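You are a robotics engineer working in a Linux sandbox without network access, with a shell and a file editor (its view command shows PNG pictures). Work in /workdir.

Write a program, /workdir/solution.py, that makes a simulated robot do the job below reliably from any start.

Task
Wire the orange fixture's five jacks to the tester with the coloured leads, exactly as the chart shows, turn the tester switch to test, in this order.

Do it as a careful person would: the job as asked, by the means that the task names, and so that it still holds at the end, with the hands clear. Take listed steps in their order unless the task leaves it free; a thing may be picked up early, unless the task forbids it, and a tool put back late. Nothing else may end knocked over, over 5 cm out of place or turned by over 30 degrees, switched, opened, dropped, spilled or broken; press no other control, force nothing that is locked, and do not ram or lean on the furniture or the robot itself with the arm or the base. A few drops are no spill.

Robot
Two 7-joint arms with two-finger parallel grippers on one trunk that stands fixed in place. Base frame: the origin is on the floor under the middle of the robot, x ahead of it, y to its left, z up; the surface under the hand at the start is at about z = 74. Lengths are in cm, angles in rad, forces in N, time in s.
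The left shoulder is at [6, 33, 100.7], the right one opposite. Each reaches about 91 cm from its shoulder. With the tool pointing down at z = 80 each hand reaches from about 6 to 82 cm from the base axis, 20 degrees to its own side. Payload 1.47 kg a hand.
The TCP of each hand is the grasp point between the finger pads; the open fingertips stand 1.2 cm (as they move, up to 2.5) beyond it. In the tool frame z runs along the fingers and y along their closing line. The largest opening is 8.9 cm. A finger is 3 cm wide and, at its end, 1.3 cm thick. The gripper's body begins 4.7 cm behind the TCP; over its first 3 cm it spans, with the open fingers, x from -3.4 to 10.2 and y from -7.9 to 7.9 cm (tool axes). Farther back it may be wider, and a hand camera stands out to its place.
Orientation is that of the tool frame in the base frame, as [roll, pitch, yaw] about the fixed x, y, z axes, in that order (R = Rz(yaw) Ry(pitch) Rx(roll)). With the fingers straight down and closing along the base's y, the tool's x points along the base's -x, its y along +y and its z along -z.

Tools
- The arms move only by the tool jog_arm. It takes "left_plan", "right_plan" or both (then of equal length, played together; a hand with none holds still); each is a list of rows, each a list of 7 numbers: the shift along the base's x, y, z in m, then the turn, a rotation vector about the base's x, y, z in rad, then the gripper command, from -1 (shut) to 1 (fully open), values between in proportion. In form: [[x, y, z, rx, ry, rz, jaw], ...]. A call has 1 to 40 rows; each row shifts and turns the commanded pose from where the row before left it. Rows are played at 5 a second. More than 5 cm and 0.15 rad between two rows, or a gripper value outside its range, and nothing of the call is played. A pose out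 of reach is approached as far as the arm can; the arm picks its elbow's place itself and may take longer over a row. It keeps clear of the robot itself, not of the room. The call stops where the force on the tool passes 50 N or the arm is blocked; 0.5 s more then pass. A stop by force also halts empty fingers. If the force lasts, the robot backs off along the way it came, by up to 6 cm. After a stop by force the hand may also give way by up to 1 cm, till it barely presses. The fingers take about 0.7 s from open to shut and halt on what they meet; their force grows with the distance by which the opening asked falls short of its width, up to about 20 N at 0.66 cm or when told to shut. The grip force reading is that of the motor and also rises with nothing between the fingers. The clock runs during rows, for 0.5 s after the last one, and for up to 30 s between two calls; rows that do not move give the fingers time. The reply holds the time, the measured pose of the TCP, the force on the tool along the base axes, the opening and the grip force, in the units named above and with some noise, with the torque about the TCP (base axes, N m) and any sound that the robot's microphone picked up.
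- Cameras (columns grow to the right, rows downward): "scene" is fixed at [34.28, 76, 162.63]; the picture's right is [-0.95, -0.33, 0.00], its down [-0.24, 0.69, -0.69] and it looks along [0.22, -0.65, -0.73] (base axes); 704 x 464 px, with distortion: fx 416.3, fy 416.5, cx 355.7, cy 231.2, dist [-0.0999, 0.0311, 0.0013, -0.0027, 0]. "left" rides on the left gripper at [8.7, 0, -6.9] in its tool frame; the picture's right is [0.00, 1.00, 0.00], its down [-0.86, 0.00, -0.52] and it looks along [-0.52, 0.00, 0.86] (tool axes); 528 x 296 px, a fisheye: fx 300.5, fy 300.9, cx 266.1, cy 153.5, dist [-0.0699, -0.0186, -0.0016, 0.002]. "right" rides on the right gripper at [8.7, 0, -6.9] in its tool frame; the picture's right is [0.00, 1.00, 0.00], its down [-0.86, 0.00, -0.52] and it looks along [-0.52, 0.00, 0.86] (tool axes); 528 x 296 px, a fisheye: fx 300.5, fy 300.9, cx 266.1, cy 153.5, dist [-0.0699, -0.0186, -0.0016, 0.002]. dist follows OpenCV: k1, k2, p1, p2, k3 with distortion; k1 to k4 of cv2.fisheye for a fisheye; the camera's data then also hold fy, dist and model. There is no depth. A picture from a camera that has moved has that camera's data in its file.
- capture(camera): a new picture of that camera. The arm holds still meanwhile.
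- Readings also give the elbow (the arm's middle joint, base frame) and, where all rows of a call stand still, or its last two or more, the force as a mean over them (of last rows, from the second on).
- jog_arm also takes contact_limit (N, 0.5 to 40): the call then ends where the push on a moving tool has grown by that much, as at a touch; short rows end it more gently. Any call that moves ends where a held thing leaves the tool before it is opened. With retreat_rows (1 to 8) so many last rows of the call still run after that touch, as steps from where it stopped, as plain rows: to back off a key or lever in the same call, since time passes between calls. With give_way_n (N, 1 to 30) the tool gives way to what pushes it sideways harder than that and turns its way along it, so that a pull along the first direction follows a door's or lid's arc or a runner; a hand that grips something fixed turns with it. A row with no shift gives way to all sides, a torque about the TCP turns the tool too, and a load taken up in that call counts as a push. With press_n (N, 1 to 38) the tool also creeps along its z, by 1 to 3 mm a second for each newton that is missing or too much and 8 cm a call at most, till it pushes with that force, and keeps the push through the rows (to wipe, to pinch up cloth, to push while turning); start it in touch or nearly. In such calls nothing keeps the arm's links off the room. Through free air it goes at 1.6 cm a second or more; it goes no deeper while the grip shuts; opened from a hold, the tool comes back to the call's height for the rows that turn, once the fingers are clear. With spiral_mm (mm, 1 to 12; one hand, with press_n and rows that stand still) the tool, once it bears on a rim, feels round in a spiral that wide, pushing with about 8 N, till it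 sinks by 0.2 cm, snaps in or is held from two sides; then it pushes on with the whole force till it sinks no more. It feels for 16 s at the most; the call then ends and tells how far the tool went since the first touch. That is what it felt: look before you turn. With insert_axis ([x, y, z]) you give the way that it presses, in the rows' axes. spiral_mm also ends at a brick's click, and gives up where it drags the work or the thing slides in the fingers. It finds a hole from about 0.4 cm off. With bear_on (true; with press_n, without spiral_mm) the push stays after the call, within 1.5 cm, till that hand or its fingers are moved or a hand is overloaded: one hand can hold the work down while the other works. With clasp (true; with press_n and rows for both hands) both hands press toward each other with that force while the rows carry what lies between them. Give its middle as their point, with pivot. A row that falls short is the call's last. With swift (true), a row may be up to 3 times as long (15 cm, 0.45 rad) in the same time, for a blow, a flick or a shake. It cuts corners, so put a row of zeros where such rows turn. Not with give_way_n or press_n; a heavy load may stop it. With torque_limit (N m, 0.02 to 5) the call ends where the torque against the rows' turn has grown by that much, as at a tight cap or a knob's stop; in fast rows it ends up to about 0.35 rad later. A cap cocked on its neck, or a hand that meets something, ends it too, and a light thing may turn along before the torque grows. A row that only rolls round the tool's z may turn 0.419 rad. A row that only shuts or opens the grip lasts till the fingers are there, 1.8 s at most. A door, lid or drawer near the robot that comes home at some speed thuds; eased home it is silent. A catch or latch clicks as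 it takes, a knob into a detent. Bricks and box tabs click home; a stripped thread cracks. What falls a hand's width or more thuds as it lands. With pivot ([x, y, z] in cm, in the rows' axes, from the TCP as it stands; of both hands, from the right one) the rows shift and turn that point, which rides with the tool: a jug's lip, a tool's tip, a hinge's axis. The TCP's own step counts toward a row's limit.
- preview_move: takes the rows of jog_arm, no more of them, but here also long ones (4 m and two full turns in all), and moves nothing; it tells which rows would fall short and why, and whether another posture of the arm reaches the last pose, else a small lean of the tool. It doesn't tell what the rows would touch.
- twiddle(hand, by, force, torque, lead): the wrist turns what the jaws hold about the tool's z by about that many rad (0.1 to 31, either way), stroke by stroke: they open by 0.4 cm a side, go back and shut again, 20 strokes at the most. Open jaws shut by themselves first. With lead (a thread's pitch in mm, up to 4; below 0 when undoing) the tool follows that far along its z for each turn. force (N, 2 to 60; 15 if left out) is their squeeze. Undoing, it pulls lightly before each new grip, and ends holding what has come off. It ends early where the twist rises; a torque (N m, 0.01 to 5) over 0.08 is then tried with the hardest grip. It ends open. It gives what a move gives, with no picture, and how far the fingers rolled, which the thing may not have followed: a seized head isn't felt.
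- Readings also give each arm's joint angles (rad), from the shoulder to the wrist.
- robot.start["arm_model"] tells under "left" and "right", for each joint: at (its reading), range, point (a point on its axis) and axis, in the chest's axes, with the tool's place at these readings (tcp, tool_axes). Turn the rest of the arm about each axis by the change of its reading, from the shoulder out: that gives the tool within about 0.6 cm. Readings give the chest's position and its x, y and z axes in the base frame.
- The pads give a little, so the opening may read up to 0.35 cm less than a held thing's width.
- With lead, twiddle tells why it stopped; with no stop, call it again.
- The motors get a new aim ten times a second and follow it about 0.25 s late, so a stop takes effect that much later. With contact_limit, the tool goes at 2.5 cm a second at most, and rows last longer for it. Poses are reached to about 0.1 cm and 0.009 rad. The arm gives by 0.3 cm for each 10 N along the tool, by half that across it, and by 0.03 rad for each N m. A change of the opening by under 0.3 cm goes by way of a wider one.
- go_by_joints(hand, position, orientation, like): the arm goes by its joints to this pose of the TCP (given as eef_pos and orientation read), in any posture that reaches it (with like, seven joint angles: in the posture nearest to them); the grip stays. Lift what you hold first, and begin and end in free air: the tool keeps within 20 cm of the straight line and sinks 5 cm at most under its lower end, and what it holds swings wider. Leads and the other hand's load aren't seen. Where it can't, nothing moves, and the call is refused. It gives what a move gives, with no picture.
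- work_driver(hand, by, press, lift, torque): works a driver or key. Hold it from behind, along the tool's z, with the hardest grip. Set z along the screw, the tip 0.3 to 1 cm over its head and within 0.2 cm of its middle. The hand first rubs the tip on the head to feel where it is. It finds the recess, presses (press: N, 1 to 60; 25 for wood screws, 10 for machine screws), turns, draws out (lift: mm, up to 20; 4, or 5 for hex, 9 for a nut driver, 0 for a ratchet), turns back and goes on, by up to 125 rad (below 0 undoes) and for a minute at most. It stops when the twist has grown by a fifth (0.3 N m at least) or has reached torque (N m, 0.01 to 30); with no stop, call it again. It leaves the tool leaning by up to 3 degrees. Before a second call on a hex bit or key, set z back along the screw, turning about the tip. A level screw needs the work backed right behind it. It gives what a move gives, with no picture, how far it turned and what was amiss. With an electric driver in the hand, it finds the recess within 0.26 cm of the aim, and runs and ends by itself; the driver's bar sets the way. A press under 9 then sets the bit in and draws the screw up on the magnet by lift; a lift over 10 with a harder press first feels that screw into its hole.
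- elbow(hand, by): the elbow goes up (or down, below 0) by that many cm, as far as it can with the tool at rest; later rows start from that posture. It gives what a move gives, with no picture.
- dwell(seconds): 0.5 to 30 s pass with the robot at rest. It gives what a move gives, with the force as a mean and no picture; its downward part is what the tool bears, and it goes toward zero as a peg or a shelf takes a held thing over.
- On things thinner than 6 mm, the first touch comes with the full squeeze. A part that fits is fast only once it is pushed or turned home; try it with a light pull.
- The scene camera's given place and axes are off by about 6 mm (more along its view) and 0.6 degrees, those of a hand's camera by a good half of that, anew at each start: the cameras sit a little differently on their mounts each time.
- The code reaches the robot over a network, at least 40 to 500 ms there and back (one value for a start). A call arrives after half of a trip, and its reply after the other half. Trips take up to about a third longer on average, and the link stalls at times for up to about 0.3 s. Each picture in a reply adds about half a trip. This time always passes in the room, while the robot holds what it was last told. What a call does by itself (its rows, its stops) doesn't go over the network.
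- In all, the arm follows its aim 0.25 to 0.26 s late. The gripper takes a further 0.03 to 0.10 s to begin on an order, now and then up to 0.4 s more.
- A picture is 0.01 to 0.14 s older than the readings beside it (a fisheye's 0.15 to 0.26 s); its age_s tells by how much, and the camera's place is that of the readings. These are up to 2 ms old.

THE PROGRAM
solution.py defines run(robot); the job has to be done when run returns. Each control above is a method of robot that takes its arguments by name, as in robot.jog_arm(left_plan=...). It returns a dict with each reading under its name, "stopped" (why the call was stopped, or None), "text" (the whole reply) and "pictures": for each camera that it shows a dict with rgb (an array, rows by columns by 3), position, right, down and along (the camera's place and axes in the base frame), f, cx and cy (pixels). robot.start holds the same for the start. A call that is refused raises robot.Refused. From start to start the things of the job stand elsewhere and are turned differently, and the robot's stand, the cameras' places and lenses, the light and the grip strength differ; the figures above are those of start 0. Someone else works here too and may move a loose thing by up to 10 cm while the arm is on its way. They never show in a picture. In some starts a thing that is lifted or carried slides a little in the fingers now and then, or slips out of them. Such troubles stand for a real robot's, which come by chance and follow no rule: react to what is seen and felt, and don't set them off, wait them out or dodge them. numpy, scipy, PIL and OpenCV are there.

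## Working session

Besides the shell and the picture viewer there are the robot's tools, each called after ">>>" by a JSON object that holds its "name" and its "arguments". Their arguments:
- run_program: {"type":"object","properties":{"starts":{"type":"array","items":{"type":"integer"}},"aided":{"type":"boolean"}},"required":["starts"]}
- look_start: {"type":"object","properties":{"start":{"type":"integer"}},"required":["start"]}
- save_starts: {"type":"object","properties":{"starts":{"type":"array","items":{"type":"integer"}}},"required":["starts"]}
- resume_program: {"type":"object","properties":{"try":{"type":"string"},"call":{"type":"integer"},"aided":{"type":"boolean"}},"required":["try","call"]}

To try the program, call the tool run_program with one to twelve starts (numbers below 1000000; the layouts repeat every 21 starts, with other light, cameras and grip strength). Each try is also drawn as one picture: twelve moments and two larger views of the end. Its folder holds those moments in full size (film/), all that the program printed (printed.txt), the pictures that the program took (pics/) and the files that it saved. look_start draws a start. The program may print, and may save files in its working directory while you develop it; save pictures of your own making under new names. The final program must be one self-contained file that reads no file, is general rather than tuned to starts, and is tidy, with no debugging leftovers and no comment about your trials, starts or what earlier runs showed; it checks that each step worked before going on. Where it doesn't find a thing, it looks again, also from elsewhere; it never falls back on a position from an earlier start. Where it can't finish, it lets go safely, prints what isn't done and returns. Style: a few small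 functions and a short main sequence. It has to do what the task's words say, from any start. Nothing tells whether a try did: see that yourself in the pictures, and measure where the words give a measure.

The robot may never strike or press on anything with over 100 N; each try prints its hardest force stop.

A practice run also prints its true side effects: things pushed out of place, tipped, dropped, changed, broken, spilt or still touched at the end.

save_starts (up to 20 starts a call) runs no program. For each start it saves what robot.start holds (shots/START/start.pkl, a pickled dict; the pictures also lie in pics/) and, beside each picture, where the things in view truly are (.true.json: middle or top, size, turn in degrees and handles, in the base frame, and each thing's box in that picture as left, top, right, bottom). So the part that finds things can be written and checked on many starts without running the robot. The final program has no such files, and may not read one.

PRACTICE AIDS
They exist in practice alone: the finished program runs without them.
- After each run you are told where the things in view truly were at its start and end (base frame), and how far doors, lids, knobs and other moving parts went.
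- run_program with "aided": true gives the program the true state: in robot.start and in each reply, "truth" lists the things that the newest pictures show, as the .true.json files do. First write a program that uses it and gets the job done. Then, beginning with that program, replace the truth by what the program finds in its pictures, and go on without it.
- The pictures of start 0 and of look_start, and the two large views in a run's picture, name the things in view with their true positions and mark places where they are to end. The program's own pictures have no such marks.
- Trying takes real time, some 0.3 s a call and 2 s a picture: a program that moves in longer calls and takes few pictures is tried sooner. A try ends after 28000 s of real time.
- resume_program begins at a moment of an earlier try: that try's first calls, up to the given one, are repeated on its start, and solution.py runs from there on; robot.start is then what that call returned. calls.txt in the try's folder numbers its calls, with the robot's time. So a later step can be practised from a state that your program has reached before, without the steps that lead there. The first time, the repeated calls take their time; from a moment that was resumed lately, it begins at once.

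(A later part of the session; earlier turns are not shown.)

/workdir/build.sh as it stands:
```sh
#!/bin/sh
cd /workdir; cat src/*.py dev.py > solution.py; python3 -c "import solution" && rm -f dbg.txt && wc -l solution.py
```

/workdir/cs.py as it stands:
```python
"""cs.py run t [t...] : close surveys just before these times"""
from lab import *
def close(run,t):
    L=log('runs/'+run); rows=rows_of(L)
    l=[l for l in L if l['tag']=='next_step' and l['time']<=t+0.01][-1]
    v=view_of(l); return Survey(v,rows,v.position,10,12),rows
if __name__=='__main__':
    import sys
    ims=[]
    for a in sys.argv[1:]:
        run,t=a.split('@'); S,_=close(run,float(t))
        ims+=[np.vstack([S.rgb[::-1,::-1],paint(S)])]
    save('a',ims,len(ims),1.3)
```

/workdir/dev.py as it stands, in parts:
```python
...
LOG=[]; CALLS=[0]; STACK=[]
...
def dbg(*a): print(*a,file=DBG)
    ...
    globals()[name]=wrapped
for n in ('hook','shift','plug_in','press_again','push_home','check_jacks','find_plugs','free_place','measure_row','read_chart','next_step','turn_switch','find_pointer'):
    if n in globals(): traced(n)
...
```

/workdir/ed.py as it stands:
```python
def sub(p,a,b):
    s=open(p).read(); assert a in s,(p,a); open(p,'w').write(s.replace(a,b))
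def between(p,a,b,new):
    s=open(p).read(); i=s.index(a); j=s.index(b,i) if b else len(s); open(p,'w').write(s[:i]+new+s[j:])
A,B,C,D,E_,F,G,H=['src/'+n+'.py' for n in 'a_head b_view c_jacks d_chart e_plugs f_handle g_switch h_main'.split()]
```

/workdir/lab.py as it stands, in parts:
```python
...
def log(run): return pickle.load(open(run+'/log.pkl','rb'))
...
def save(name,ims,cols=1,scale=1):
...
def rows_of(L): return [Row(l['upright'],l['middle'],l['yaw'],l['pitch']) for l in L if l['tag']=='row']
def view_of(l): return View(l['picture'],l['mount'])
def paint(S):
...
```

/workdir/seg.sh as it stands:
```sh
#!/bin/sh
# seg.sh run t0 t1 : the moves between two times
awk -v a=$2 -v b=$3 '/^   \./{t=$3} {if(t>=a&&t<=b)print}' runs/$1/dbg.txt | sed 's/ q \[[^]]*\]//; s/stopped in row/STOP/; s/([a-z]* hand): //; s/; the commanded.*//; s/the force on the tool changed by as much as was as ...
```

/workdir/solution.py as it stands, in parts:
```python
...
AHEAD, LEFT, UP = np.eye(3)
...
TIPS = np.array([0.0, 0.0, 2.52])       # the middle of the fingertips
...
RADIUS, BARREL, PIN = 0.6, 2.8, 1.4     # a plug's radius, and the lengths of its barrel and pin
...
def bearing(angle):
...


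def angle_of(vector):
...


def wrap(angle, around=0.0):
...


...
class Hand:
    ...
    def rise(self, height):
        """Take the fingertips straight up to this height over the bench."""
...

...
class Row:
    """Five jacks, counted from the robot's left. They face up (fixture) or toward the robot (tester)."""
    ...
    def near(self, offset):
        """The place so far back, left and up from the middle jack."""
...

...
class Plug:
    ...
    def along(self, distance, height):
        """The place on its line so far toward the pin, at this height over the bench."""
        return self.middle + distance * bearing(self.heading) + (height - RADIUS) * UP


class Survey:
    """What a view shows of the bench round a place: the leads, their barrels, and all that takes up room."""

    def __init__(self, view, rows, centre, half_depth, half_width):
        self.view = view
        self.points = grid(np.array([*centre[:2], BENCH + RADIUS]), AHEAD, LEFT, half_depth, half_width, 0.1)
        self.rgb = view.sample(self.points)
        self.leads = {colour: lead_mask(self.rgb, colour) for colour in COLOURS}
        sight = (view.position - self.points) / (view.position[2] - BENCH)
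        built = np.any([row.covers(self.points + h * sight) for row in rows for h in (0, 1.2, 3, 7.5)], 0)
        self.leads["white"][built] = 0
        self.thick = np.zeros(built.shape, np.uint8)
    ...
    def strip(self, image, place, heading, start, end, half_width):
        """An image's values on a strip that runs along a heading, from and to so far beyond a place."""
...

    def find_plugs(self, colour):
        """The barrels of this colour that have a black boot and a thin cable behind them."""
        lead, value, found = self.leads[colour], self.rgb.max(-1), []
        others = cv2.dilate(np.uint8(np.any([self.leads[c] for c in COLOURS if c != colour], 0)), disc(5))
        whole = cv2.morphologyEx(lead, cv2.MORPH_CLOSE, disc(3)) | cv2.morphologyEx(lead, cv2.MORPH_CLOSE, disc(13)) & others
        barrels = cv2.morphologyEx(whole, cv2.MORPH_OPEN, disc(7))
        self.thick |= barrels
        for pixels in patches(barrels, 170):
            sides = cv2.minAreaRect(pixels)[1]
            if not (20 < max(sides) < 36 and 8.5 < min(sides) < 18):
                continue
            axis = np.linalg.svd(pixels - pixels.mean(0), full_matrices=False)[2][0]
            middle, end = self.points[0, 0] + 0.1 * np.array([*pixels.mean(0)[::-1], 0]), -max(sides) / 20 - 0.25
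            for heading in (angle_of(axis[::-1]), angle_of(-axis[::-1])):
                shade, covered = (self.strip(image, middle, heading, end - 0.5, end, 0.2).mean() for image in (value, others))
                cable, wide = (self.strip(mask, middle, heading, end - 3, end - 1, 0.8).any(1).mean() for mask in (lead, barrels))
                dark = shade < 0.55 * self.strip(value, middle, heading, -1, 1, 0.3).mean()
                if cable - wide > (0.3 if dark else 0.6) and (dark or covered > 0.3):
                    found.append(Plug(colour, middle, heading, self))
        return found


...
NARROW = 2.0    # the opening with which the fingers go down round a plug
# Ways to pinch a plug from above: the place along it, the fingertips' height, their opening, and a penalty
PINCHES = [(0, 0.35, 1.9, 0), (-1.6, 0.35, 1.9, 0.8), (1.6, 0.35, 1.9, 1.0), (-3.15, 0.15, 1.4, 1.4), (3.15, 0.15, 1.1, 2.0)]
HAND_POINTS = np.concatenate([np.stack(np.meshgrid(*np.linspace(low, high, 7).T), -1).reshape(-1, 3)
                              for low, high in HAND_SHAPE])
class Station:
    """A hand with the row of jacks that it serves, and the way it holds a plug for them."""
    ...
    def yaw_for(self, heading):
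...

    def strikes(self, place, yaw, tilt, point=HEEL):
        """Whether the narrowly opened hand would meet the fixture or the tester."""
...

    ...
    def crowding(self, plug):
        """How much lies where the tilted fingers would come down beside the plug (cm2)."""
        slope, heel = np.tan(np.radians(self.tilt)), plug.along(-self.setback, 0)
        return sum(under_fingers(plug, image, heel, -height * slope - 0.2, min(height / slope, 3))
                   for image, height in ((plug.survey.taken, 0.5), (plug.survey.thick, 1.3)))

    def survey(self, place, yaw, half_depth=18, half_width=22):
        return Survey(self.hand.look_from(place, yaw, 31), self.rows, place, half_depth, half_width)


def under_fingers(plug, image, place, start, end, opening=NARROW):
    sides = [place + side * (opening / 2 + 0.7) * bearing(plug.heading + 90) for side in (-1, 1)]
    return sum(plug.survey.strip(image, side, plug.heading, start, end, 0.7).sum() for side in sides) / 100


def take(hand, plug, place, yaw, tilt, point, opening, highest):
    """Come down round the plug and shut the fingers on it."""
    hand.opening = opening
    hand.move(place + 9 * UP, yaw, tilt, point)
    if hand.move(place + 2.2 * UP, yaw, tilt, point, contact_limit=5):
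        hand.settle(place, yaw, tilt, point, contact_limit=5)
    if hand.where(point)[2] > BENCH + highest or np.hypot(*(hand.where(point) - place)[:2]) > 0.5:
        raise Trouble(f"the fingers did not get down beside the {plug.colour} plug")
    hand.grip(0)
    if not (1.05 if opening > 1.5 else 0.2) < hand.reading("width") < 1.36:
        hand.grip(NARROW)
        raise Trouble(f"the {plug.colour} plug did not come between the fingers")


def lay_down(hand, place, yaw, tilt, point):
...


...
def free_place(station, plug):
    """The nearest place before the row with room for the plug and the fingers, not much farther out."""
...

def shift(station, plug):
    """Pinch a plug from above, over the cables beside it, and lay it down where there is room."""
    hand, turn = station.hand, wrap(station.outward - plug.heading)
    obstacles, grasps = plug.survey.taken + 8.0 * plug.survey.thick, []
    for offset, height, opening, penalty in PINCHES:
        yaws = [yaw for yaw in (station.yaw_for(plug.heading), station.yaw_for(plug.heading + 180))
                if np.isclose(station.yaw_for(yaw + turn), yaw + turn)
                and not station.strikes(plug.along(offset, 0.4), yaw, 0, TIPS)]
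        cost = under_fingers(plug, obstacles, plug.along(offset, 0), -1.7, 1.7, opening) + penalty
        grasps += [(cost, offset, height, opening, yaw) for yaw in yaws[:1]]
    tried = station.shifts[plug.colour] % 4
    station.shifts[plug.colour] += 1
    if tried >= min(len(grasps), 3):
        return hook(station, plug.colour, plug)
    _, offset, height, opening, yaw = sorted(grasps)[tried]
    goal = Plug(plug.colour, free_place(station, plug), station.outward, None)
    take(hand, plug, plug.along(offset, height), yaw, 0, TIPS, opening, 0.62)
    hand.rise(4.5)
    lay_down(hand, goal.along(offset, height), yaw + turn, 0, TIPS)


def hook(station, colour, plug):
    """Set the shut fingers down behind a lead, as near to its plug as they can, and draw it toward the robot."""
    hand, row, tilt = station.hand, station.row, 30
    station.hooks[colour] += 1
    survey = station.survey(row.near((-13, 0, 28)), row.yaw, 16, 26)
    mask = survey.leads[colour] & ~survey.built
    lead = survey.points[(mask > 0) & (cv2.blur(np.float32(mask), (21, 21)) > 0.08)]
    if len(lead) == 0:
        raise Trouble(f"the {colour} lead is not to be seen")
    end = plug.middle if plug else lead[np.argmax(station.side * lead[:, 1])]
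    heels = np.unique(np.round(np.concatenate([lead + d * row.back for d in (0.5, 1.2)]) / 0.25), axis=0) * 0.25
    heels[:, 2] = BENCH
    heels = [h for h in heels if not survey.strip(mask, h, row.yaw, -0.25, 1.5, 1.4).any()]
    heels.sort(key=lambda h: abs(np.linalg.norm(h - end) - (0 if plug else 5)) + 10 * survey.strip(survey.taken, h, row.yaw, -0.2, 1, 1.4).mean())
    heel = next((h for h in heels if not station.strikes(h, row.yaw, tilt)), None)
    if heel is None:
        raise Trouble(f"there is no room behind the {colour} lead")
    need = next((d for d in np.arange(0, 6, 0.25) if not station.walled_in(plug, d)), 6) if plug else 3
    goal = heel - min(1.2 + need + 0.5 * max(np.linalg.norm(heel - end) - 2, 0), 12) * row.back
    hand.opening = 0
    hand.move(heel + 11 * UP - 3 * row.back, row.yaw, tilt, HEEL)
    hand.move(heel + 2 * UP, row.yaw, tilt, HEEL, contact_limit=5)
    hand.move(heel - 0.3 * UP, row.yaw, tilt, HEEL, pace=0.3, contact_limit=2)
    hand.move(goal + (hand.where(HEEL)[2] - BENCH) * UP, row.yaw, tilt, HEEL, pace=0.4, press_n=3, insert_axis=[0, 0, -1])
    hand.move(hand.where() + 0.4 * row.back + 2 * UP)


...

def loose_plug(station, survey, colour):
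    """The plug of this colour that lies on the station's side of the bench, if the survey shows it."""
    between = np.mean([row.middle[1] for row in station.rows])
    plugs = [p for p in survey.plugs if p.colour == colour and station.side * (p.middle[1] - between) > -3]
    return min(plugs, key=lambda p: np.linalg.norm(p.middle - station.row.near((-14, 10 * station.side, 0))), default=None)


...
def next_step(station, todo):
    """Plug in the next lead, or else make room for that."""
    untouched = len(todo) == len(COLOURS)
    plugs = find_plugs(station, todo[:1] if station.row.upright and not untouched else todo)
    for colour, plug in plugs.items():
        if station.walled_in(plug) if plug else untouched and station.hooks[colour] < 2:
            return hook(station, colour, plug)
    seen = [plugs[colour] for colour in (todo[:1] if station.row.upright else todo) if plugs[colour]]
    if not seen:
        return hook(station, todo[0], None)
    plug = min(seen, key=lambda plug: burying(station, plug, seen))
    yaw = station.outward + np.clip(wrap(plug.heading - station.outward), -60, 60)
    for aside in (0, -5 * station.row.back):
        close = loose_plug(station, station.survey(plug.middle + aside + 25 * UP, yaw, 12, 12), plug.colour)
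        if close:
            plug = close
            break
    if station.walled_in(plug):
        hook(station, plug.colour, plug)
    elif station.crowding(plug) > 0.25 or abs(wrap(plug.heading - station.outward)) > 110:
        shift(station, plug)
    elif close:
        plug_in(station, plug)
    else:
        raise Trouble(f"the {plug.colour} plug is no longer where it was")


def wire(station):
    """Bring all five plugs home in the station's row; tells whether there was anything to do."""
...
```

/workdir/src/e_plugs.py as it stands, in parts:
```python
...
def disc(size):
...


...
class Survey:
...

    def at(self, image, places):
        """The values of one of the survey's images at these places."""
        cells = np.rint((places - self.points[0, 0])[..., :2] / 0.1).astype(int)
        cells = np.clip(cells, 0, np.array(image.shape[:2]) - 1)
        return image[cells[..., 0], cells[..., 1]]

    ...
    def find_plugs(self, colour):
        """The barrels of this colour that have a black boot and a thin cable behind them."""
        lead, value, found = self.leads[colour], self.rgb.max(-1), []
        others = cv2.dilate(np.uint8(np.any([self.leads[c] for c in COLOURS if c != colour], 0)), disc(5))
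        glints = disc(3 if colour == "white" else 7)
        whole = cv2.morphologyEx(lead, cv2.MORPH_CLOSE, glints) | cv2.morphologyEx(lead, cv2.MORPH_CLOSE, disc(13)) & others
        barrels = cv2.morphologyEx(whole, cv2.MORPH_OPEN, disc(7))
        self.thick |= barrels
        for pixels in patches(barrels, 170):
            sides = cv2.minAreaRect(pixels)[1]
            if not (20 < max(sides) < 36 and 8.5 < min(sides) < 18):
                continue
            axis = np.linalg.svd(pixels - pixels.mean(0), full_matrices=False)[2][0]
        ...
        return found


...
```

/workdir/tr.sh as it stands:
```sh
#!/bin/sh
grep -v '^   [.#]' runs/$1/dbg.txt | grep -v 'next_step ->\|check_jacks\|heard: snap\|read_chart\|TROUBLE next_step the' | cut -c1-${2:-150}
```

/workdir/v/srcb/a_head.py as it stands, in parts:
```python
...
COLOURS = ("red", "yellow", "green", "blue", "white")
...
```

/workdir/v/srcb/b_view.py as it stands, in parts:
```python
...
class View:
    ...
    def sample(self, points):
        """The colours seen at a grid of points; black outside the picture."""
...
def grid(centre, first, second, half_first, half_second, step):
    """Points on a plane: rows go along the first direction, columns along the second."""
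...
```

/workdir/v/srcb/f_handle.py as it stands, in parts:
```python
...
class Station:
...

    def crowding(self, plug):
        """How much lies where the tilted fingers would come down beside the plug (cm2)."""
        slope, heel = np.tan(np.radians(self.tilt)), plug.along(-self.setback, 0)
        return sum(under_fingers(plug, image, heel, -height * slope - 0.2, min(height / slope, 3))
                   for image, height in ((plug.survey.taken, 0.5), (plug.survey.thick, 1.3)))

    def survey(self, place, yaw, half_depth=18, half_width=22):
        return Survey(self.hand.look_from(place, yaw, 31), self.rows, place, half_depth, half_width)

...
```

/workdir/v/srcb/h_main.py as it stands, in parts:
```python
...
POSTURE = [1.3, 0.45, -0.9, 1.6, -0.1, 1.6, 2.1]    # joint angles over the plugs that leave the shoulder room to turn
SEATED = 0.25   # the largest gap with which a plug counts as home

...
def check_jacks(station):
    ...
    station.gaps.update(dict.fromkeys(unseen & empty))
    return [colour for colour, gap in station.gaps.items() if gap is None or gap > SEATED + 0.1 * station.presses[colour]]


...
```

```bash
cd /workdir && python3 - <<'E'
from ed import *
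sub(E_,'''        return self.middle + distance * bearing(self.heading) + (height - RADIUS) * UP
''','''        return self.middle + distance * bearing(self.heading) + (height - RADIUS) * UP

    def spot(self, distance):
        """The place and heading of its lead so far toward the pin, following the cable; None if hidden."""
        if distance > -4:
            return self.along(distance, RADIUS), self.heading
        ways = self.survey.points[self.survey.leads[self.colour] > 0] - self.middle
        ways = ways[(np.abs(np.linalg.norm(ways, axis=1) + distance) < 1.5) & (ways @ bearing(self.heading) < 0)]
        if len(ways) < 60:
            return None
        _, spread, axes = np.linalg.svd(ways - ways.mean(0), full_matrices=False)
        heading = angle_of(-axes[0] * np.sign(axes[0] @ ways.mean(0)))
        return (self.middle + ways.mean(0), heading) if spread[1] < 0.3 * spread[0] else None
''')
between(F,'# Ways to pinch','HAND_POINTS','''# Ways to pinch a lead from above: the place along it, the fingertips' height, their opening, and a penalty
PINCHES = [(0, 0.35, 1.9, 0), (-1.6, 0.35, 1.9, 0.8), (1.6, 0.35, 1.9, 1.0), (3.15, 0.15, 1.1, 2.0),
           (-3.15, 0.15, 1.4, 1.4), (-4.5, 0.1, 1.2, 2.2), (-6, 0.1, 1.2, 2.8), (-7.5, 0.1, 1.2, 3.4), (-9, 0.1, 1.2, 4.0)]
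''')
sub(F,'''        return sum(under_fingers(plug, image, heel, -height * slope - 0.2, min(height / slope, 3))''',
'''        return sum(plug.survey.under_fingers(image, heel, plug.heading, NARROW, -height * slope - 0.2, min(height / slope, 3))''')
between(F,'def under_fingers','def take(','')
sub(E_,'''    def find_plugs(self, colour):''','''    def under_fingers(self, image, place, heading, opening, start=-1.7, end=1.7):
        """How much of a mask lies under two fingers that stand on both sides of a place (cm2)."""
        sides = [place + side * (opening / 2 + 0.7) * bearing(heading + 90) for side in (-1, 1)]
        return sum(self.strip(image, side, heading, start, end, 0.7).sum() for side in sides) / 100

    def find_plugs(self, colour):''')
between(F,'def shift(','def hook(','''def pinches(station, plug):
    """The ways to pinch a plug or its cable from above and turn it outward, each with its cost."""
    survey, turn = plug.survey, wrap(station.outward - plug.heading)
    for offset, height, opening, penalty in PINCHES:
        if not plug.spot(offset):
            continue
        place, heading = plug.spot(offset)
        thin, thick = (survey.under_fingers(image, place, heading, opening) for image in (survey.taken, survey.thick))
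        place = place + (height - RADIUS) * UP
        yaws = [yaw for yaw in (station.yaw_for(heading), station.yaw_for(heading + 180))
                if np.isclose(station.yaw_for(yaw + turn), yaw + turn) and not station.strikes(place, yaw, 0, TIPS)]
        if yaws and thick < 0.4 and (offset > -4 or thin < 0.8):
            yield penalty + 8 * thick + (1 if height > 0.3 else 2) * thin, plug, place, yaws[0], opening


def shift(station, plug):
    """Pinch a crowded plug, or else one that lies against it, and lay it down where there is room."""
    hand, tried = station.hand, station.shifts[plug.colour] % 4
    station.shifts[plug.colour] += 1
    loose = [station.loose_plug(plug.survey, colour) for colour, gap in station.gaps.items() if gap is None]
    group = [plug] + [p for p in loose if p and p.colour != plug.colour and np.linalg.norm(p.middle - plug.middle) < 4]
    ways = sorted((way for p in group for way in pinches(station, p)), key=lambda way: way[0] + 1.5 * (way[1] is not plug))
    if tried >= min(len(ways), 3):
        foremost = min(group, key=lambda p: p.middle @ station.row.back)
        return hook(station, foremost.colour, foremost)
    _, plug, place, yaw, opening = ways[tried]
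    turn = wrap(station.outward - plug.heading)
    goal = free_place(station, plug) + Rotation.from_euler("z", turn, degrees=True).apply(place - plug.middle)
    take(hand, plug, place, yaw, 0, TIPS, opening, 0.62)
    hand.rise(4.5)
    lay_down(hand, goal, yaw + turn, 0, TIPS)


''')
between(H,'def loose_plug(','def find_plugs(','')
sub(F,'''    def survey(self, place''','''    def loose_plug(self, survey, colour):
        """The plug of this colour that lies on the station's side of the bench, if the survey shows it."""
        between = np.mean([row.middle[1] for row in self.rows])
        plugs = [p for p in survey.plugs if p.colour == colour and self.side * (p.middle[1] - between) > -3]
        return min(plugs, key=lambda p: np.linalg.norm(p.middle - self.row.near((-14, 10 * self.side, 0))), default=None)

    def survey(self, place''')
sub(H,'loose_plug(station, survey, colour)','station.loose_plug(survey, colour)')
sub(H,'loose_plug(station, station.survey(','station.loose_plug(station.survey(')
sub('dev.py',"for n in ('hook',","""_take=take
def take(hand,plug,place,yaw,tilt,*a):
    if tilt==0: dbg(STACK[0]['time'],'pinch',plug.colour,'at %.1f'%((place-plug.middle)@bearing(plug.heading)))
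    _take(hand,plug,place,yaw,tilt,*a)
for n in ('hook',""")
E
cat > res.py <<'E'
"""res.py RUN TIME [STEPS]: builds solution.py to resume that run at the last check of the jacks before TIME; prints the call."""
import sys,re,os
from lab import *
run,t=sys.argv[1],float(sys.argv[2]); steps=int(sys.argv[3]) if len(sys.argv)>3 else 99
L=log('runs/'+run); lines=open(f'runs/{run}/dbg.txt').read().split('\n')
t0,name=[(float(l.split()[0]),l.split()[2]) for l in lines if ' check_jacks ' in l and not l.startswith(' ') and float(l.split()[0])<=t][-1]
gaps={}
for l in lines:
    if ' check_jacks ' in l and not l.startswith(' ') and float(l.split()[0])<=t0: gaps[l.split()[2]]={k:eval(v) for k,v in re.findall(r'(\w+):(\S+)',l)}
call=[int(l.split()[0]) for l in open(f'runs/{run}/calls.txt') if l[0].isdigit() and float(l.split()[1])<=t0+0.06][-1]
yaw={}
for l in lines:
    m=re.match(r'   \. (\w) ([\d.]+) \[.*?\] y(-?\d+)',l)
    if m and float(m[2])<=t0: yaw[m[1]]=int(m[3])
mounts={h:[l['mount'].tolist() for l in L if l.get('hand')==h][-1] for h in('left','right')}
if not any(mounts['left']): mounts['left']=eval(open('v/mount_left.txt').read())
rows=[(l['upright'],l['middle'].tolist(),float(l['yaw']),float(l['pitch'])) for l in L if l['tag']=='row']
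os.system('./build.sh')
open('solution.py','a').write(f'''
def find_stations(left,right):
    left.yaw,right.yaw=wrap(left.yaw,{yaw['l']}),wrap(right.yaw,{yaw['r']}); left.mount,right.mount=np.array({mounts['left']}),np.array({mounts['right']})
    fixture,tester=[Row(*r) for r in {rows}]
    for r in(fixture,tester): LOG.append(dict(tag='row',upright=r.upright,middle=r.middle,yaw=r.yaw,pitch=r.pitch))
    chart=dict(red=(0,1),yellow=(1,3),green=(2,0),blue=(3,4),white=(4,2))
    S=[Station(hand,row,[fixture,tester],{{c:e[end] for c,e in chart.items()}}) for hand,row,end in((right,tester,1),(left,fixture,0))]
    for s in S: s.gaps.update({gaps}.get(s.name,{{}}))
    if {name=='fixture'}: wire(S[1])
    return S
_next=next_step; COUNT=[0]
def next_step(s,todo):
    COUNT[0]+=1
    if COUNT[0]>{steps}: find_plugs(s,todo); raise RuntimeError('enough')
    _next(s,todo)
''')
print('call',call,'at',t0,name)
E
timeout 400 python3 - <<'E'
from lab import *
from cs import close
for run,t in(('73',420),('73',862),('73',1145.5),('65',356),('65',608),('71',441),('74',402),('78',376),('78',510)):
    L=log('runs/022_start'+run); rows=rows_of(L)
    v=view_of([l for l in L if l['tag']=='next_step' and l['time']<=t+0.01][-1]); S=Survey(v,rows,v.position,12,12)
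    st=Station(None,rows[0],rows,dict(red=0,yellow=1,green=2,blue=3,white=4)); p=st.loose_plug(S,'white')
    g=[q for q in S.plugs if np.linalg.norm(q.middle-p.middle)<4]
    print(run,t,[(w[1].colour,round(float((w[2]-w[1].middle)@bearing(w[1].heading)),1),round(float(w[0]),1)) for q in g for w in pinches(st,q)])
E
python3 res.py 022_start73 420 3
```

```text
73 420 [('red', -3.1, 5.8), ('red', -4.5, 2.5), ('red', -6.0, 2.8), ('white', -9.0, 5.3)]
73 862 [('red', -6.0, 3.6), ('red', -7.5, 3.4), ('red', -9.0, 4.0)]
73 1145.5 [('red', -7.5, 4.3), ('red', -9.0, 4.7)]
65 356 [('red', -1.6, 2.4), ('red', -3.2, 3.1), ('red', -4.5, 2.4), ('red', -6.0, 2.8)]
65 608 [('red', -1.6, 4.5), ('red', -3.1, 4.2), ('red', -4.5, 3.5), ('red', -5.9, 3.1), ('red', -7.5, 3.4)]
71 441 [('red', -3.1, 7.2), ('red', -4.5, 2.4), ('red', -5.9, 2.8), ('red', -7.5, 3.4), ('white', -4.5, 2.6)]
74 402 [('green', 3.2, 3.9), ('white', -3.2, 5.0)]
78 376 [('green', -3.1, 5.5)]
78 510 [('green', -3.2, 1.4), ('green', -4.5, 2.2), ('white', -3.2, 4.0)]
947 solution.py
call 187 at 404.9 fixture
```

>>> {"name": "resume_program", "arguments": {"try": "022_start73", "call": 187}}

```text
start 73: the program crashed; ended at 522 s after 72 calls; force stops 0; side effects: none; picture: runs/023_start73/film.png
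truly, at the start (base frame, cm): red test lead middle [52.6, 5.8, 74.2]; red plug middle [52.6, 31.7, 74.6], turned -177.0 degrees; red plug middle [52.6, -20.1, 74.6], turned -2.0 degrees; yellow test lead middle [45.4, 15.8, 74.2]; yellow plug middle [44.9, 41.7, 74.6], turned -178.0 degrees; yellow plug middle [45.9, -10.1, 74.6], turned -8.0 degrees; green test lead middle [59.7, 10.8, 74.2]; green plug middle [58.9, 36.7, 74.6], turned 1.0 degrees; green plug middle [60.6, -15.1, 74.6], turned -178.0 degrees; blue test lead middle [48.9, 4.7, 74.2]; blue plug middle [49.1, 30.6, 74.6], turned -1.0 degrees; blue plug middle [48.7, -21.2, 74.6], turned -1.0 degrees; white test lead middle [55.8, 6.2, 74.2]; white plug middle [56.0, 32.1, 74.6], turned -2.0 degrees; white plug middle [55.6, -19.7, 74.6], turned -1.0 degrees; tester switch middle [72.8, -7.0, 83.7], turned to 0.0 degrees (shut 0.0, open 90.0)
truly, at the end (base frame, cm): red test lead middle [55.0, 11.9, 75.0]; red plug middle [50.8, 36.0, 74.6], turned -175.0 degrees; red plug middle [66.4, -2.8, 77.8], turned 88.0 degrees; yellow test lead middle [52.6, 7.5, 75.2]; yellow plug middle [45.6, 32.2, 74.6], turned 11.0 degrees; yellow plug middle [66.4, -11.2, 77.8], turned -94.0 degrees; green test lead middle [68.9, 8.0, 75.2]; green plug middle [76.8, 25.7, 74.6], turned 26.0 degrees; green plug middle [66.4, 1.4, 77.8], turned 87.0 degrees; blue test lead middle [52.8, 4.4, 74.7]; blue plug middle [48.9, 29.7, 74.6], turned 0.0 degrees; blue plug middle [65.3, -15.2, 77.3], turned 170.0 degrees; white test lead middle [59.9, 2.7, 77.7]; white plug middle [67.1, 12.6, 79.4], turned -25.0 degrees; white plug middle [66.4, -7.0, 77.8], turned 94.0 degrees; tester switch middle [72.8, -7.0, 83.7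], turned to 0.0 degrees (shut 0.0, open 90.0)
truly, parts that move: tester switch turns from 0 (shut) to 90 (open) degrees: 0 at the start, 0 to 0 on the way, 0 at the end
Trying again, as the white plug did not come between the fingers.
Traceback (most recent call last):
  File "solution.py", line 946, in run
    try: _run(robot)
         ~~~~^^^^^^^
  File "solution.py", line 879, in run
    stations = find_stations(left, right)
  File "solution.py", line 956, in find_stations
    if True: wire(S[1])
             ~~~~^^^^^^
  File "solution.py", line 847, in wire
    next_step(station, todo)
    ~~~~~~~~~^^^^^^^^^^^^^^^
  File "solution.py", line 961, in next_step
    if COUNT[0]>3: find_plugs(s,todo); raise RuntimeError('enough')
                                       ^^^^^^^^^^^^^^^^^^^^^^^^^^^^
RuntimeError: enough
```

```bash
cd /workdir && ./seg.sh 023_start73 0 999 150 | grep -v '#' | cut -c1-170; python3 - <<'E'
from lab import *
L=log('runs/023_start73')
save('a',[l['picture']['rgb'] for l in L if l['tag'] in('find_plugs','check_jacks')][:9],3,0.8)
E
```

```text
   . l 378.5 [ 39.81  35.99 102.9 ] y-210 t10 F [-0.8 -0.2 -1. ] w 8.87 
   . r 378.5 [ 39.9  -35.88 103.45] y1 t10 F [-1.  -0.1 -0.2] w 8.86 
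   . l 381.1 [58.72 25.25 94.94] y150 t-10 F [ 1.   0.  -0.1] w 8.87 
   . l 382.6 [58.67 25.25 94.95] y150 t-10 F [ 0.6  0.  -0.2] w 8.87 
378.5 check_jacks fixture white:None blue:None green:None yellow:None red:None
   . l 386.7 [ 53.22  30.23 101.84] y89 t31 F [0.5 0.4 0.3] w 8.87 
   . l 388.2 [ 53.22  30.25 101.84] y90 t31 F [-0.3 -0.6 -0.5] w 8.87 
382.6 find_plugs -> white@[56.0, 31.9],90 blue@[49.1, 29.5],88 green@[57.4, 36.6],83 yellow@[45.7, 32.1],100 red@[54.6, 31.3],83
   . l 391.3 [56.   28.12 89.15] y91 t31 F [-0.4 -0.5  0.5] w 8.87 
   . l 392.8 [55.98 28.09 89.16] y91 t31 F [ 0.  -0.2  0.3] w 8.87 
392.8 SHIFT fixture white@[56.0, 32.0],90 crowd 4.25
   . l 397.4 [ 44.41  28.04 100.79] y0 t31 F [ 0.5 -1.1  0.3] w 8.87 
   . l 398.9 [ 44.43  28.08 100.76] y0 t31 F [-0.5 -0.1  0.2] w 8.87 
392.8 free_place -> [51.22 36.09 74.6 ]
398.9 pinch red at -6.0
   . l 403.7 [53.62 25.33 85.61] y83 t0 F [0.2 0.4 0.4] w 1.17 
   . l 407.4 [53.5  25.34 78.89] y84 t0 F [ 1.3 -0.2 -0.1] w 1.17 
   . l 409.4 [53.57 25.32 76.62] y84 t-0 F [-1.  -0.3  1.1] w 1.17 
   . l 411.0 [53.57 25.32 76.6 ] y84 t-0 F [1.3 0.1 0. ] w 0.27 
   . l 412.4 [53.62 25.43 80.93] y84 t0 F [ 0.8 -0.2 -1.1] w 0.27 
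   . l 414.0 [50.92 30.07 80.7 ] y91 t-0 F [-0.1 -0.6 -0.8] w 0.27 
   . l 416.9 [50.87 30.08 77.02] y91 t-0 F [ 0.   0.6 -0.5] w 0.27 STOP 8 contact
   . l 418.7 [51.03 30.06 77.17] y91 t-0 F [ 1.2 -0.2  1.8] w 1.97 
   . l 420.2 [50.85 30.01 81.23] y91 t0 F [ 0.4  0.8 -0.5] w 1.97 
   . l 421.8 [50.71 29.92 89.51] y91 t0 F [-0.3  0.1  0.2] w 1.97 
   . l 424.6 [58.62 25.27 94.85] y150 t-10 F [ 0.7 -0.7  0.4] w 8.87 
   . l 426.1 [58.57 25.22 94.84] y150 t-10 F [-0.3  0.1  0.1] w 8.87 
420.2 check_jacks fixture white:None blue:None green:None yellow:None red:None
   . l 430.2 [ 53.07  30.24 101.71] y90 t31 F [ 0.5 -0.4  0.3] w 8.87 
   . l 431.7 [ 53.08  30.26 101.72] y90 t31 F [ 0.  -0.4 -0.1] w 8.87 
426.1 find_plugs -> white@[56.0, 32.0],90 blue@[49.0, 29.4],89 green@[57.4, 36.6],85 yellow@[45.8, 32.0],101 red@[51.0, 36.0],90
   . l 434.8 [55.9  28.19 89.1 ] y91 t31 F [-0.5  0.7 -0.1] w 8.87 
   . l 436.3 [55.92 28.19 89.12] y91 t31 F [-0.4 -0.3  0.6] w 8.87 
436.3 PLUG_IN fixture white@[56.0, 31.9],91 crowd 0.14
   . l 438.8 [55.91 30.35 85.95] y92 t45 F [ 0.1 -0.1  0.1] w 2.02 
   . l 442.5 [55.86 30.32 79.15] y92 t45 F [-0.1 -0.1 -0.1] w 2.02 
   . l 444.5 [55.86 30.27 76.86] y92 t45 F [ 0.   0.5 -0.4] w 2.02 
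   . l 446.3 [56.15 30.02 77.24] y92 t45 F [ 2.  -2.1  6.6] w 0.7 
   . l 448.3 [56.13 30.04 77.26] y92 t45 F [-0.6  0.2  0.6] w 1.97 
448.3 TROUBLE plug_in the white plug did not come between the fingers
448.3 TROUBLE next_step the white plug did not come between the fingers
   . l 450.1 [55.89 30.26 88.36] y92 t45 F [-0.1  1.   0.6] w 1.97 
   . l 453.6 [58.47 25.29 94.69] y150 t-10 F [-0.2 -0.8  0.1] w 8.88 
   . l 455.1 [58.46 25.32 94.7 ] y150 t-10 F [-0.2 -0.7  0.3] w 8.88 
450.1 check_jacks fixture white:None blue:None green:None yellow:None red:None
   . l 459.0 [ 53.09  30.14 101.67] y90 t31 F [ 0.1 -0.4 -0.4] w 8.88 
   . l 460.5 [ 53.09  30.15 101.67] y90 t31 F [-0.2 -0.2  0.1] w 8.88 
455.1 find_plugs -> white@[56.1, 32.7],88 blue@[49.0, 29.5],90 green@[57.7, 36.4],74 yellow@[45.7, 32.1],101 red@[51.0, 36.1],90
   . l 463.7 [55.82 28.9  88.92] y88 t31 F [0.2 0.8 0.8] w 8.88 
   . l 465.2 [55.82 28.88 88.95] y88 t31 F [0.2 0.  0.9] w 8.88 
465.2 PLUG_IN fixture white@[56.1, 32.8],88 crowd 0.00
   . l 467.6 [55.96 31.18 85.82] y89 t45 F [ 0.3 -1.1  0.6] w 2.03 
   . l 471.4 [55.91 31.26 78.99] y88 t45 F [ 0.2 -0.7  0.7] w 2.03 
   . l 473.3 [55.93 31.11 76.92] y88 t45 F [-0.1 -1.1  0.8] w 2.03 
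   . l 474.9 [55.98 31.07 76.99] y88 t45 F [-2.8 -1.7  2.7] w 1.24 
   . l 476.1 [55.91 31.16 79.33] y88 t45 F [ 0.8 -0.4 -0.4] w 1.24 
   . l 477.7 [55.88 28.11 86.35] y89 t45 F [-0.3  1.4 -0.6] w 1.24 
   . l 481.9 [65.19 14.14 86.7 ] y142 t-45 F [ 0.7 -0.1 -0.7] w 1.24 
   . l 483.6 [65.22 14.02 84.75] y142 t-45 F [-0.2  0.3 -0.6] w 1.24 
   . l 485.2 [65.23 14.04 84.72] y142 t-45 F [-1.   0.6  0.9] w 1.24 STOP 3 contact
   . l 491.6 [65.27 14.18 81.  ] y141 t-47 F [-0.7  0.2  1. ] w 1.24 STOP 5 it sank and bears again, or is held from two sides
   ! heard: snap
   . l 495.9 [65.28 14.2  80.98] y141 t-47 F [-1.9 -0.3  1.5] w 1.24 STOP 15 contact
   . l 497.4 [65.28 14.2  80.97] y141 t-47 F [-0.1 -0.7 -0.8] w 2.64 
   . l 498.8 [61.88 16.96 84.91] y141 t-47 F [0.8 0.2 0. ] w 2.61 
   . l 500.2 [61.79 16.96 88.72] y141 t-47 F [ 0.  -0.5  0.6] w 2.61 
   . l 502.6 [58.63 25.12 94.98] y150 t-10 F [ 0.1  0.1 -0.6] w 8.85 
   . l 504.1 [58.65 25.16 95.  ] y150 t-10 F [-0.2  0.  -0.2] w 8.85 
498.8 check_jacks fixture white:0.05 blue:None green:None yellow:None red:None
   . l 508.2 [ 53.1   30.12 101.66] y90 t31 F [-0.6 -1.  -0.2] w 8.85 
   . l 509.7 [ 53.11  30.16 101.69] y90 t31 F [0.  0.  0.5] w 8.85 
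   . l 514.7 [48.27 26.96 97.73] y-0 t31 F [0.6 0.8 0.2] w 8.85 
   . l 516.1 [48.27 26.97 97.74] y0 t31 F [ 0.3  0.5 -1. ] w 8.85 
   . l 519.3 [38.27 31.04 97.73] y0 t31 F [0.1 1.6 1.2] w 8.85 
   . l 520.8 [38.28 31.03 97.74] y-0 t31 F [-1.   0.5 -0.1] w 8.85 
504.1 find_plugs -> blue@[49.0, 29.5],88 green:None yellow@[45.8, 32.0],99 red@[51.0, 35.9],94
```

View /workdir/v/a.png

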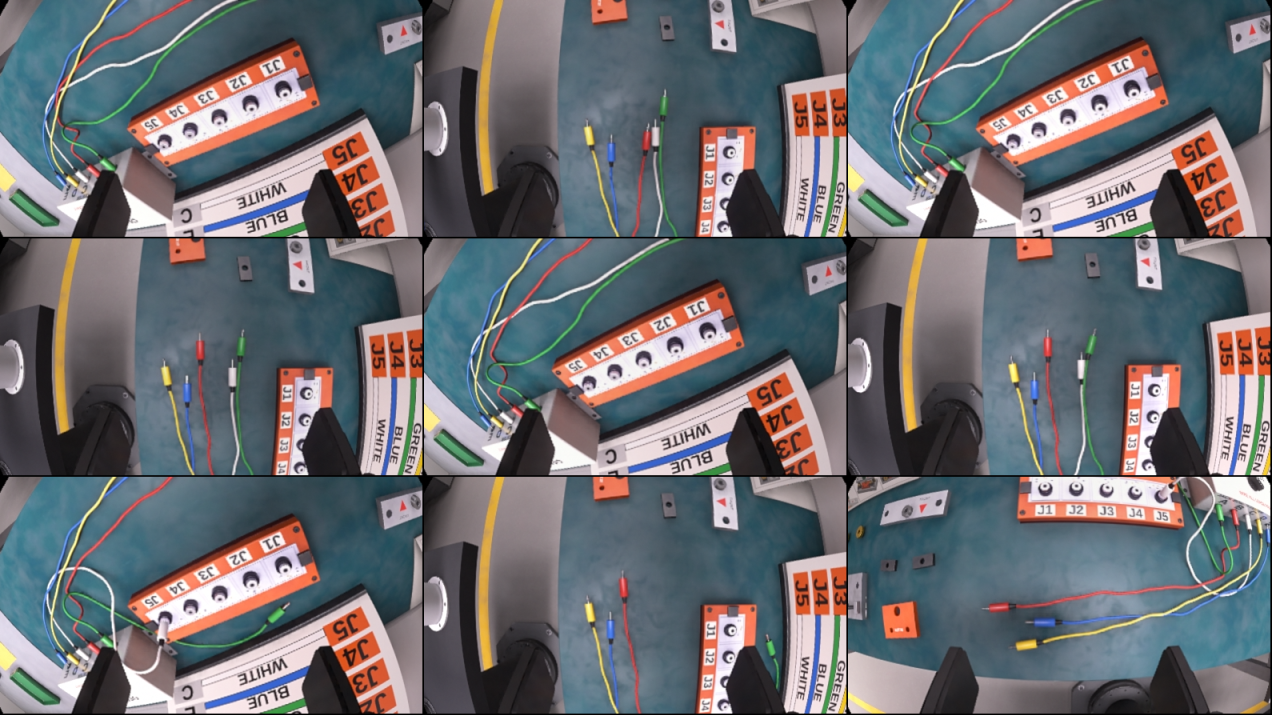

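```bash
cd /workdir && python3 - <<'E'
from lab import *
ims=[]
for run,k in(('022_start73',0),('023_start73',0),('023_start73',1),('023_start73',-1)):
    L=log('runs/'+run); rows=rows_of(L); t=rows[1]
    v=view_of([l for l in L if l['tag']=='check_jacks' and l['hand']=='left'][k])
    ims.append(v.sample(grid(t.near((-3,0,0)),-t.back,-t.left,6,13,0.05)))
save('a',ims,2)
E
```

```text
(no output)
```

View /workdir/v/a.png

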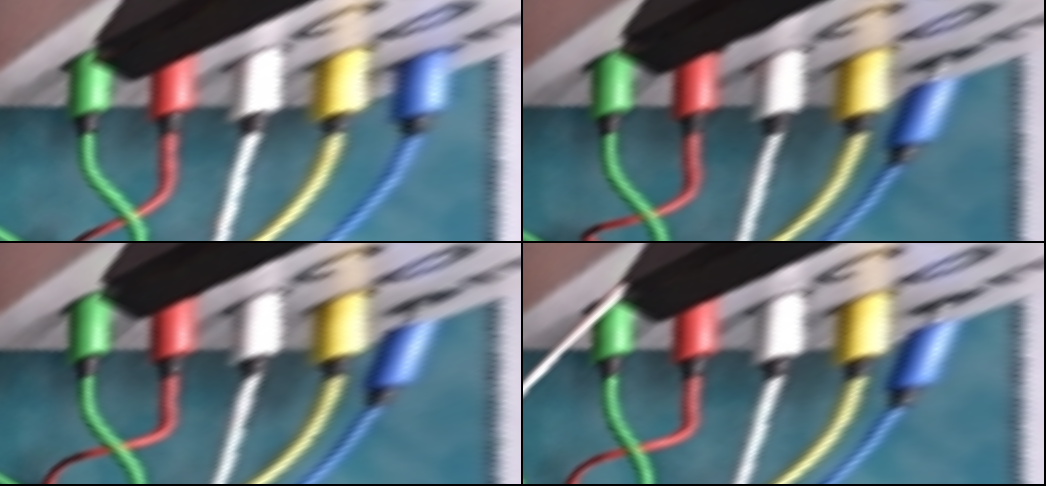

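```bash
cd /workdir && python3 - <<'E'
from ed import *
between(F,'    def crowding(self','    def loose_plug','''    def crowding(self, plug):
        """How much lies where the tilted fingers would come down beside the plug, or between them (cm2)."""
        survey, slope, heel = plug.survey, np.tan(np.radians(self.tilt)), plug.along(-self.setback, 0)
        between = survey.strip(survey.others(plug.colour) > survey.thick, heel, plug.heading, -1, 2, NARROW / 2).sum() / 100
        return between + sum(survey.under_fingers(image, heel, plug.heading, NARROW, -height * slope - 0.2, min(height / slope, 3))
                             for image, height in ((survey.taken, 0.5), (survey.thick, 1.3)))

''')
sub(E_,'''    def at(self, image''','''    def others(self, colour):
        return np.uint8(np.any([self.leads[c] for c in COLOURS if c != colour], 0))

    def at(self, image''')
sub(E_,"cv2.dilate(np.uint8(np.any([self.leads[c] for c in COLOURS if c != colour], 0)), disc(5))","cv2.dilate(self.others(colour), disc(5))")
sub(H,'SEATED = 0.25   # the largest gap with which a plug counts as home','SEATED = {True: 0.22, False: 0.12}                  # the largest gap with which a plug counts as home')
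sub(H,'gap > SEATED + 0.1','gap > SEATED[row.upright] + 0.1')
E
timeout 550 python3 - <<'E'
from lab import *
import re
out=[]; ims=[]
for run in sorted(glob.glob('runs/02[123]*')):
    L=log(run); rows=rows_of(L); lines=open(run+'/dbg.txt').read().split('\n')
    for k,l in enumerate(lines):
        m=re.match(r'([\d.]+) PLUG_IN (\w+) (\w+)@\[([\d.-]+), ([\d.-]+)\].*crowd (.*)',l)
        if not m: continue
        t=float(m[1]); v=view_of([q for q in L if q['tag']=='next_step' and q['time']<=t+.01][-1]); mid=np.array([float(m[4]),float(m[5])])
        S=Survey(v,rows,mid,12,12); ps=[p for p in S.plugs if p.colour==m[3] and np.hypot(*(p.middle[:2]-mid))<1]
        if not ps: print('none',run,t); continue
        st=Station(None,rows[m[2]=='tester'],rows,{}); c=st.crowding(ps[0]); out.append(c)
        if c>0.1: print(run[5:],t,m[3],m[6],round(c,2)); ims.append(np.vstack([S.rgb[::-1,::-1][80:-80,70:-70],paint(S)[80:-80,70:-70]]))
print(len(out)); save('a',ims[-14:],7,1.7)
E
```

```text
021_start60 469.9 blue 0.14 0.12
022_start69 205.0 yellow 0.25 0.28
022_start73 151.8 red 0.18 0.44
023_start73 436.3 white 0.14 1.11
023_start73 465.2 white 0.00 1.13
177
```

View /workdir/v/a.png

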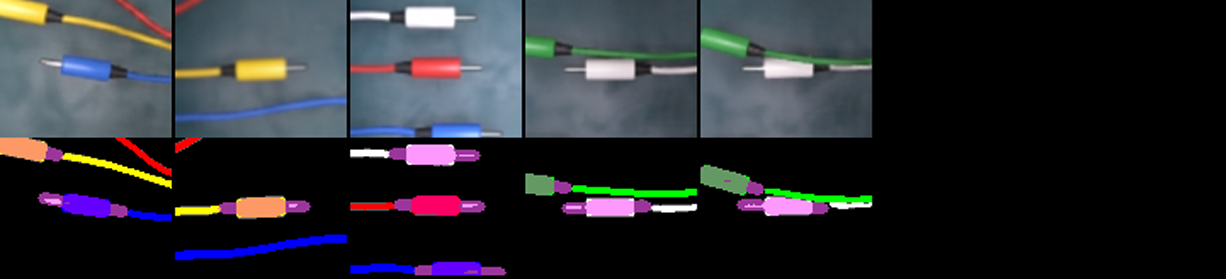

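```bash
cd /workdir && python3 - <<'E'
from ed import *
sub(F,"between = survey.strip(survey.others(plug.colour) > survey.thick, heel, plug.heading, -1, 2, NARROW / 2).sum() / 100\n        return between + sum(survey.under_fingers(image, heel, plug.heading, NARROW, -height * slope - 0.2, min(height / slope, 3))\n                             for image, height in ((survey.taken, 0.5), (survey.thick, 1.3)))",
"""under = sum(survey.under_fingers(image, heel, plug.heading, NARROW, -height * slope - 0.2, min(height / slope, 3))
                    for image, height in ((survey.taken, 0.5), (survey.thick, 1.3)))
        return under + survey.between_fingers(plug.colour, plug.along(0.5 - self.setback, 0), plug.heading, NARROW)""")
sub(E_,'''    def find_plugs(self, colour):''','''    def between_fingers(self, colour, place, heading, opening):
        """How much of the other leads' cables they would catch there (cm2)."""
        return self.strip(self.others(colour) > self.thick, place, heading, -1.5, 1.5, opening / 2).sum() / 100

    def find_plugs(self, colour):''')
sub(F,"        place = place + (height - RADIUS) * UP\n","        thin += 2 * survey.between_fingers(plug.colour, place, heading, opening)\n        place = place + (height - RADIUS) * UP\n")
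sub(F,"np.linalg.norm(p.middle - plug.middle) < 4]","np.linalg.norm(p.middle - plug.middle) < 5]")
s=open('res.py').read().replace("if not any(mounts['left']): mounts['left']=eval(open('v/mount_left.txt').read())\n","").replace("""mounts={h:[l['mount'].tolist() for l in L if l.get('hand')==h][-1] for h in('left','right')}""",
"""L0=log(sorted(r for r in glob.glob('runs/*_'+run.split('_')[1]) if glob.glob(r+'/log.pkl') and 'sight_row' in open(r+'/dbg.txt').read())[-1])
mounts={h:[l['mount'].tolist() for l in L0 if l.get('hand')==h][-1] for h in('left','right')}""").replace("{gaps}.get(s.name,{{}})","{gaps}.get(s.name,dict.fromkeys(COLOURS,0.) if s.name=='tester' else {{}})")
open('res.py','w').write(s)
E
head -3 runs/023_start73/calls.txt; tail -22 runs/023_start73/calls.txt | head -8; python3 res.py 023_start73 505
```

```text
1 2.0 s jog_arm
2 3.5 s dwell
3 4.0 s capture
238 476.1 s jog_arm
239 477.7 s jog_arm
240 481.9 s jog_arm
241 483.6 s jog_arm
242 485.2 s jog_arm
243 491.6 s jog_arm
244 495.9 s jog_arm
245 497.4 s jog_arm
956 solution.py
call 246 at 498.8 fixture
```

>>> {"name": "resume_program", "arguments": {"try": "023_start73", "call": 246}}

```text
start 73: the program ran to its end; ended at 787 s after 136 calls; force stops 2, the hardest at 54 N; side effects: none; picture: runs/024_start73/film.png
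truly, at the start (base frame, cm): red test lead middle [52.6, 5.8, 74.2]; red plug middle [52.6, 31.7, 74.6], turned -177.0 degrees; red plug middle [52.6, -20.1, 74.6], turned -2.0 degrees; yellow test lead middle [45.4, 15.8, 74.2]; yellow plug middle [44.9, 41.7, 74.6], turned -178.0 degrees; yellow plug middle [45.9, -10.1, 74.6], turned -8.0 degrees; green test lead middle [59.7, 10.8, 74.2]; green plug middle [58.9, 36.7, 74.6], turned 1.0 degrees; green plug middle [60.6, -15.1, 74.6], turned -178.0 degrees; blue test lead middle [48.9, 4.7, 74.2]; blue plug middle [49.1, 30.6, 74.6], turned -1.0 degrees; blue plug middle [48.7, -21.2, 74.6], turned -1.0 degrees; white test lead middle [55.8, 6.2, 74.2]; white plug middle [56.0, 32.1, 74.6], turned -2.0 degrees; white plug middle [55.6, -19.7, 74.6], turned -1.0 degrees; tester switch middle [72.8, -7.0, 83.7], turned to 0.0 degrees (shut 0.0, open 90.0)
truly, at the end (base frame, cm): red test lead middle [49.7, 8.2, 75.4]; red plug middle [47.3, 27.4, 74.7], turned 162.0 degrees; red plug middle [66.4, -2.8, 77.8], turned 88.0 degrees; yellow test lead middle [50.7, 5.1, 74.9]; yellow plug middle [46.0, 29.7, 74.6], turned -1.0 degrees; yellow plug middle [66.4, -11.2, 77.8], turned -93.0 degrees; green test lead middle [57.1, 6.1, 75.4]; green plug middle [71.1, 12.3, 77.3], turned -51.0 degrees; green plug middle [66.3, 1.4, 77.8], turned 87.0 degrees; blue test lead middle [58.6, 1.1, 77.6]; blue plug middle [67.1, 16.8, 79.4], turned -28.0 degrees; blue plug middle [65.3, -15.2, 77.3], turned -165.0 degrees; white test lead middle [56.2, 5.7, 77.4]; white plug middle [67.1, 12.6, 79.5], turned -59.0 degrees; white plug middle [66.1, -7.0, 77.8], turned -93.0 degrees; tester switch middle [72.8, -7.0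, 83.7], turned to 0.0 degrees (shut 0.0, open 90.0)
truly, parts that move: tester switch turns from 0 (shut) to 90 (open) degrees: 0 at the start, 0 to 0 on the way, 0 at the end
Not done: the wiring and the switch, as the left hand was stopped in row 4 (left hand): the force on the tool passed its limit at 54 N (the readings are from after the stop).
```

```bash
cd /workdir && ./tr.sh 024_start73 130 | grep -v 'find_plugs'; tail -16 runs/024_start73/dbg.txt | cut -c1-210 | sed 's/ q \[[^]]*\]//'; python3 - <<'E'
from lab import *
L=log('runs/024_start73')
save('a',[l['picture']['rgb'] for l in L if l['tag'] in('hook',)][:6],3,0.8)
E
```

```text
517.2 SHIFT fixture blue@[48.9, 29.5],90 crowd 0.45
517.2 free_place -> [55.22 29.59 74.6 ]
523.3 pinch blue at 0.0
560.5 PLUG_IN fixture blue@[55.2, 29.7],88 crowd 0.00
615.6 HOOK fixture green None 
663.0 HOOK fixture green None 
711.1 HOOK fixture green None 
759.1 HOOK fixture green None 
   # 32 find_plugs
742.6 find_plugs -> green:None
759.1 HOOK fixture green None 
   . l 762.3 [50.17 21.09 95.84] y0 t31 F [-0.3  0.1 -0.4] w 8.87 
   . l 763.8 [50.2  21.11 95.81] y0 t31 F [ 0.3  0.1 -0.3] w 8.87 
   # 34 hook
   . l 767.3 [48.44  8.29 87.99] y0 t30 F [0.3 0.4 0.6] w 0.0 
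   . l 772.1 [51.33  8.13 78.89] y0 t30 F [ 0.  -0.9 -0.2] w 0.0 
   . l 774.9 [51.39  8.11 76.86] y0 t30 F [-0.3  0.6  0.3] w 0.0 stopped in row 8 (left hand): the force on the tool changed by as much as was asked; the commanded 
   . l 779.1 [46.47  8.2  77.54] y0 t32 F [25.  -2.9  5.7] w 0.0 
   . l 780.4 [46.36  8.14 79.19] y0 t31 F [16.3 -2.8  2. ] w 0.0 
   . l 782.0 [45.95  7.76 88.39] y0 t32 F [24.  -9.9 -9.1] w 0.0 
   . l 783.7 [46.68  8.32 88.59] y16 t29 F [23.6 -9.7 -9. ] w 5.54 stopped in row 4 (left hand): the force on the tool passed its limit at 54 N (the readings are fr
783.7 TROUBLE check_jacks the left hand was stopped in row 4 (left hand): the force on the tool passed its limit at 54 N (the readings are from after the stop)
   . r 784.9 [ 40.07 -35.98 102.98] y0 t10 F [-0.6 -0.3  0.5] w 8.86 
   . l 786.5 [46.98  7.6  89.2 ] y16 t30 F [-0.8  0.5 -0.3] w 7.74 stopped in row 1 (left hand): the force on the tool passed its limit at 52 N (the readings are fr
```

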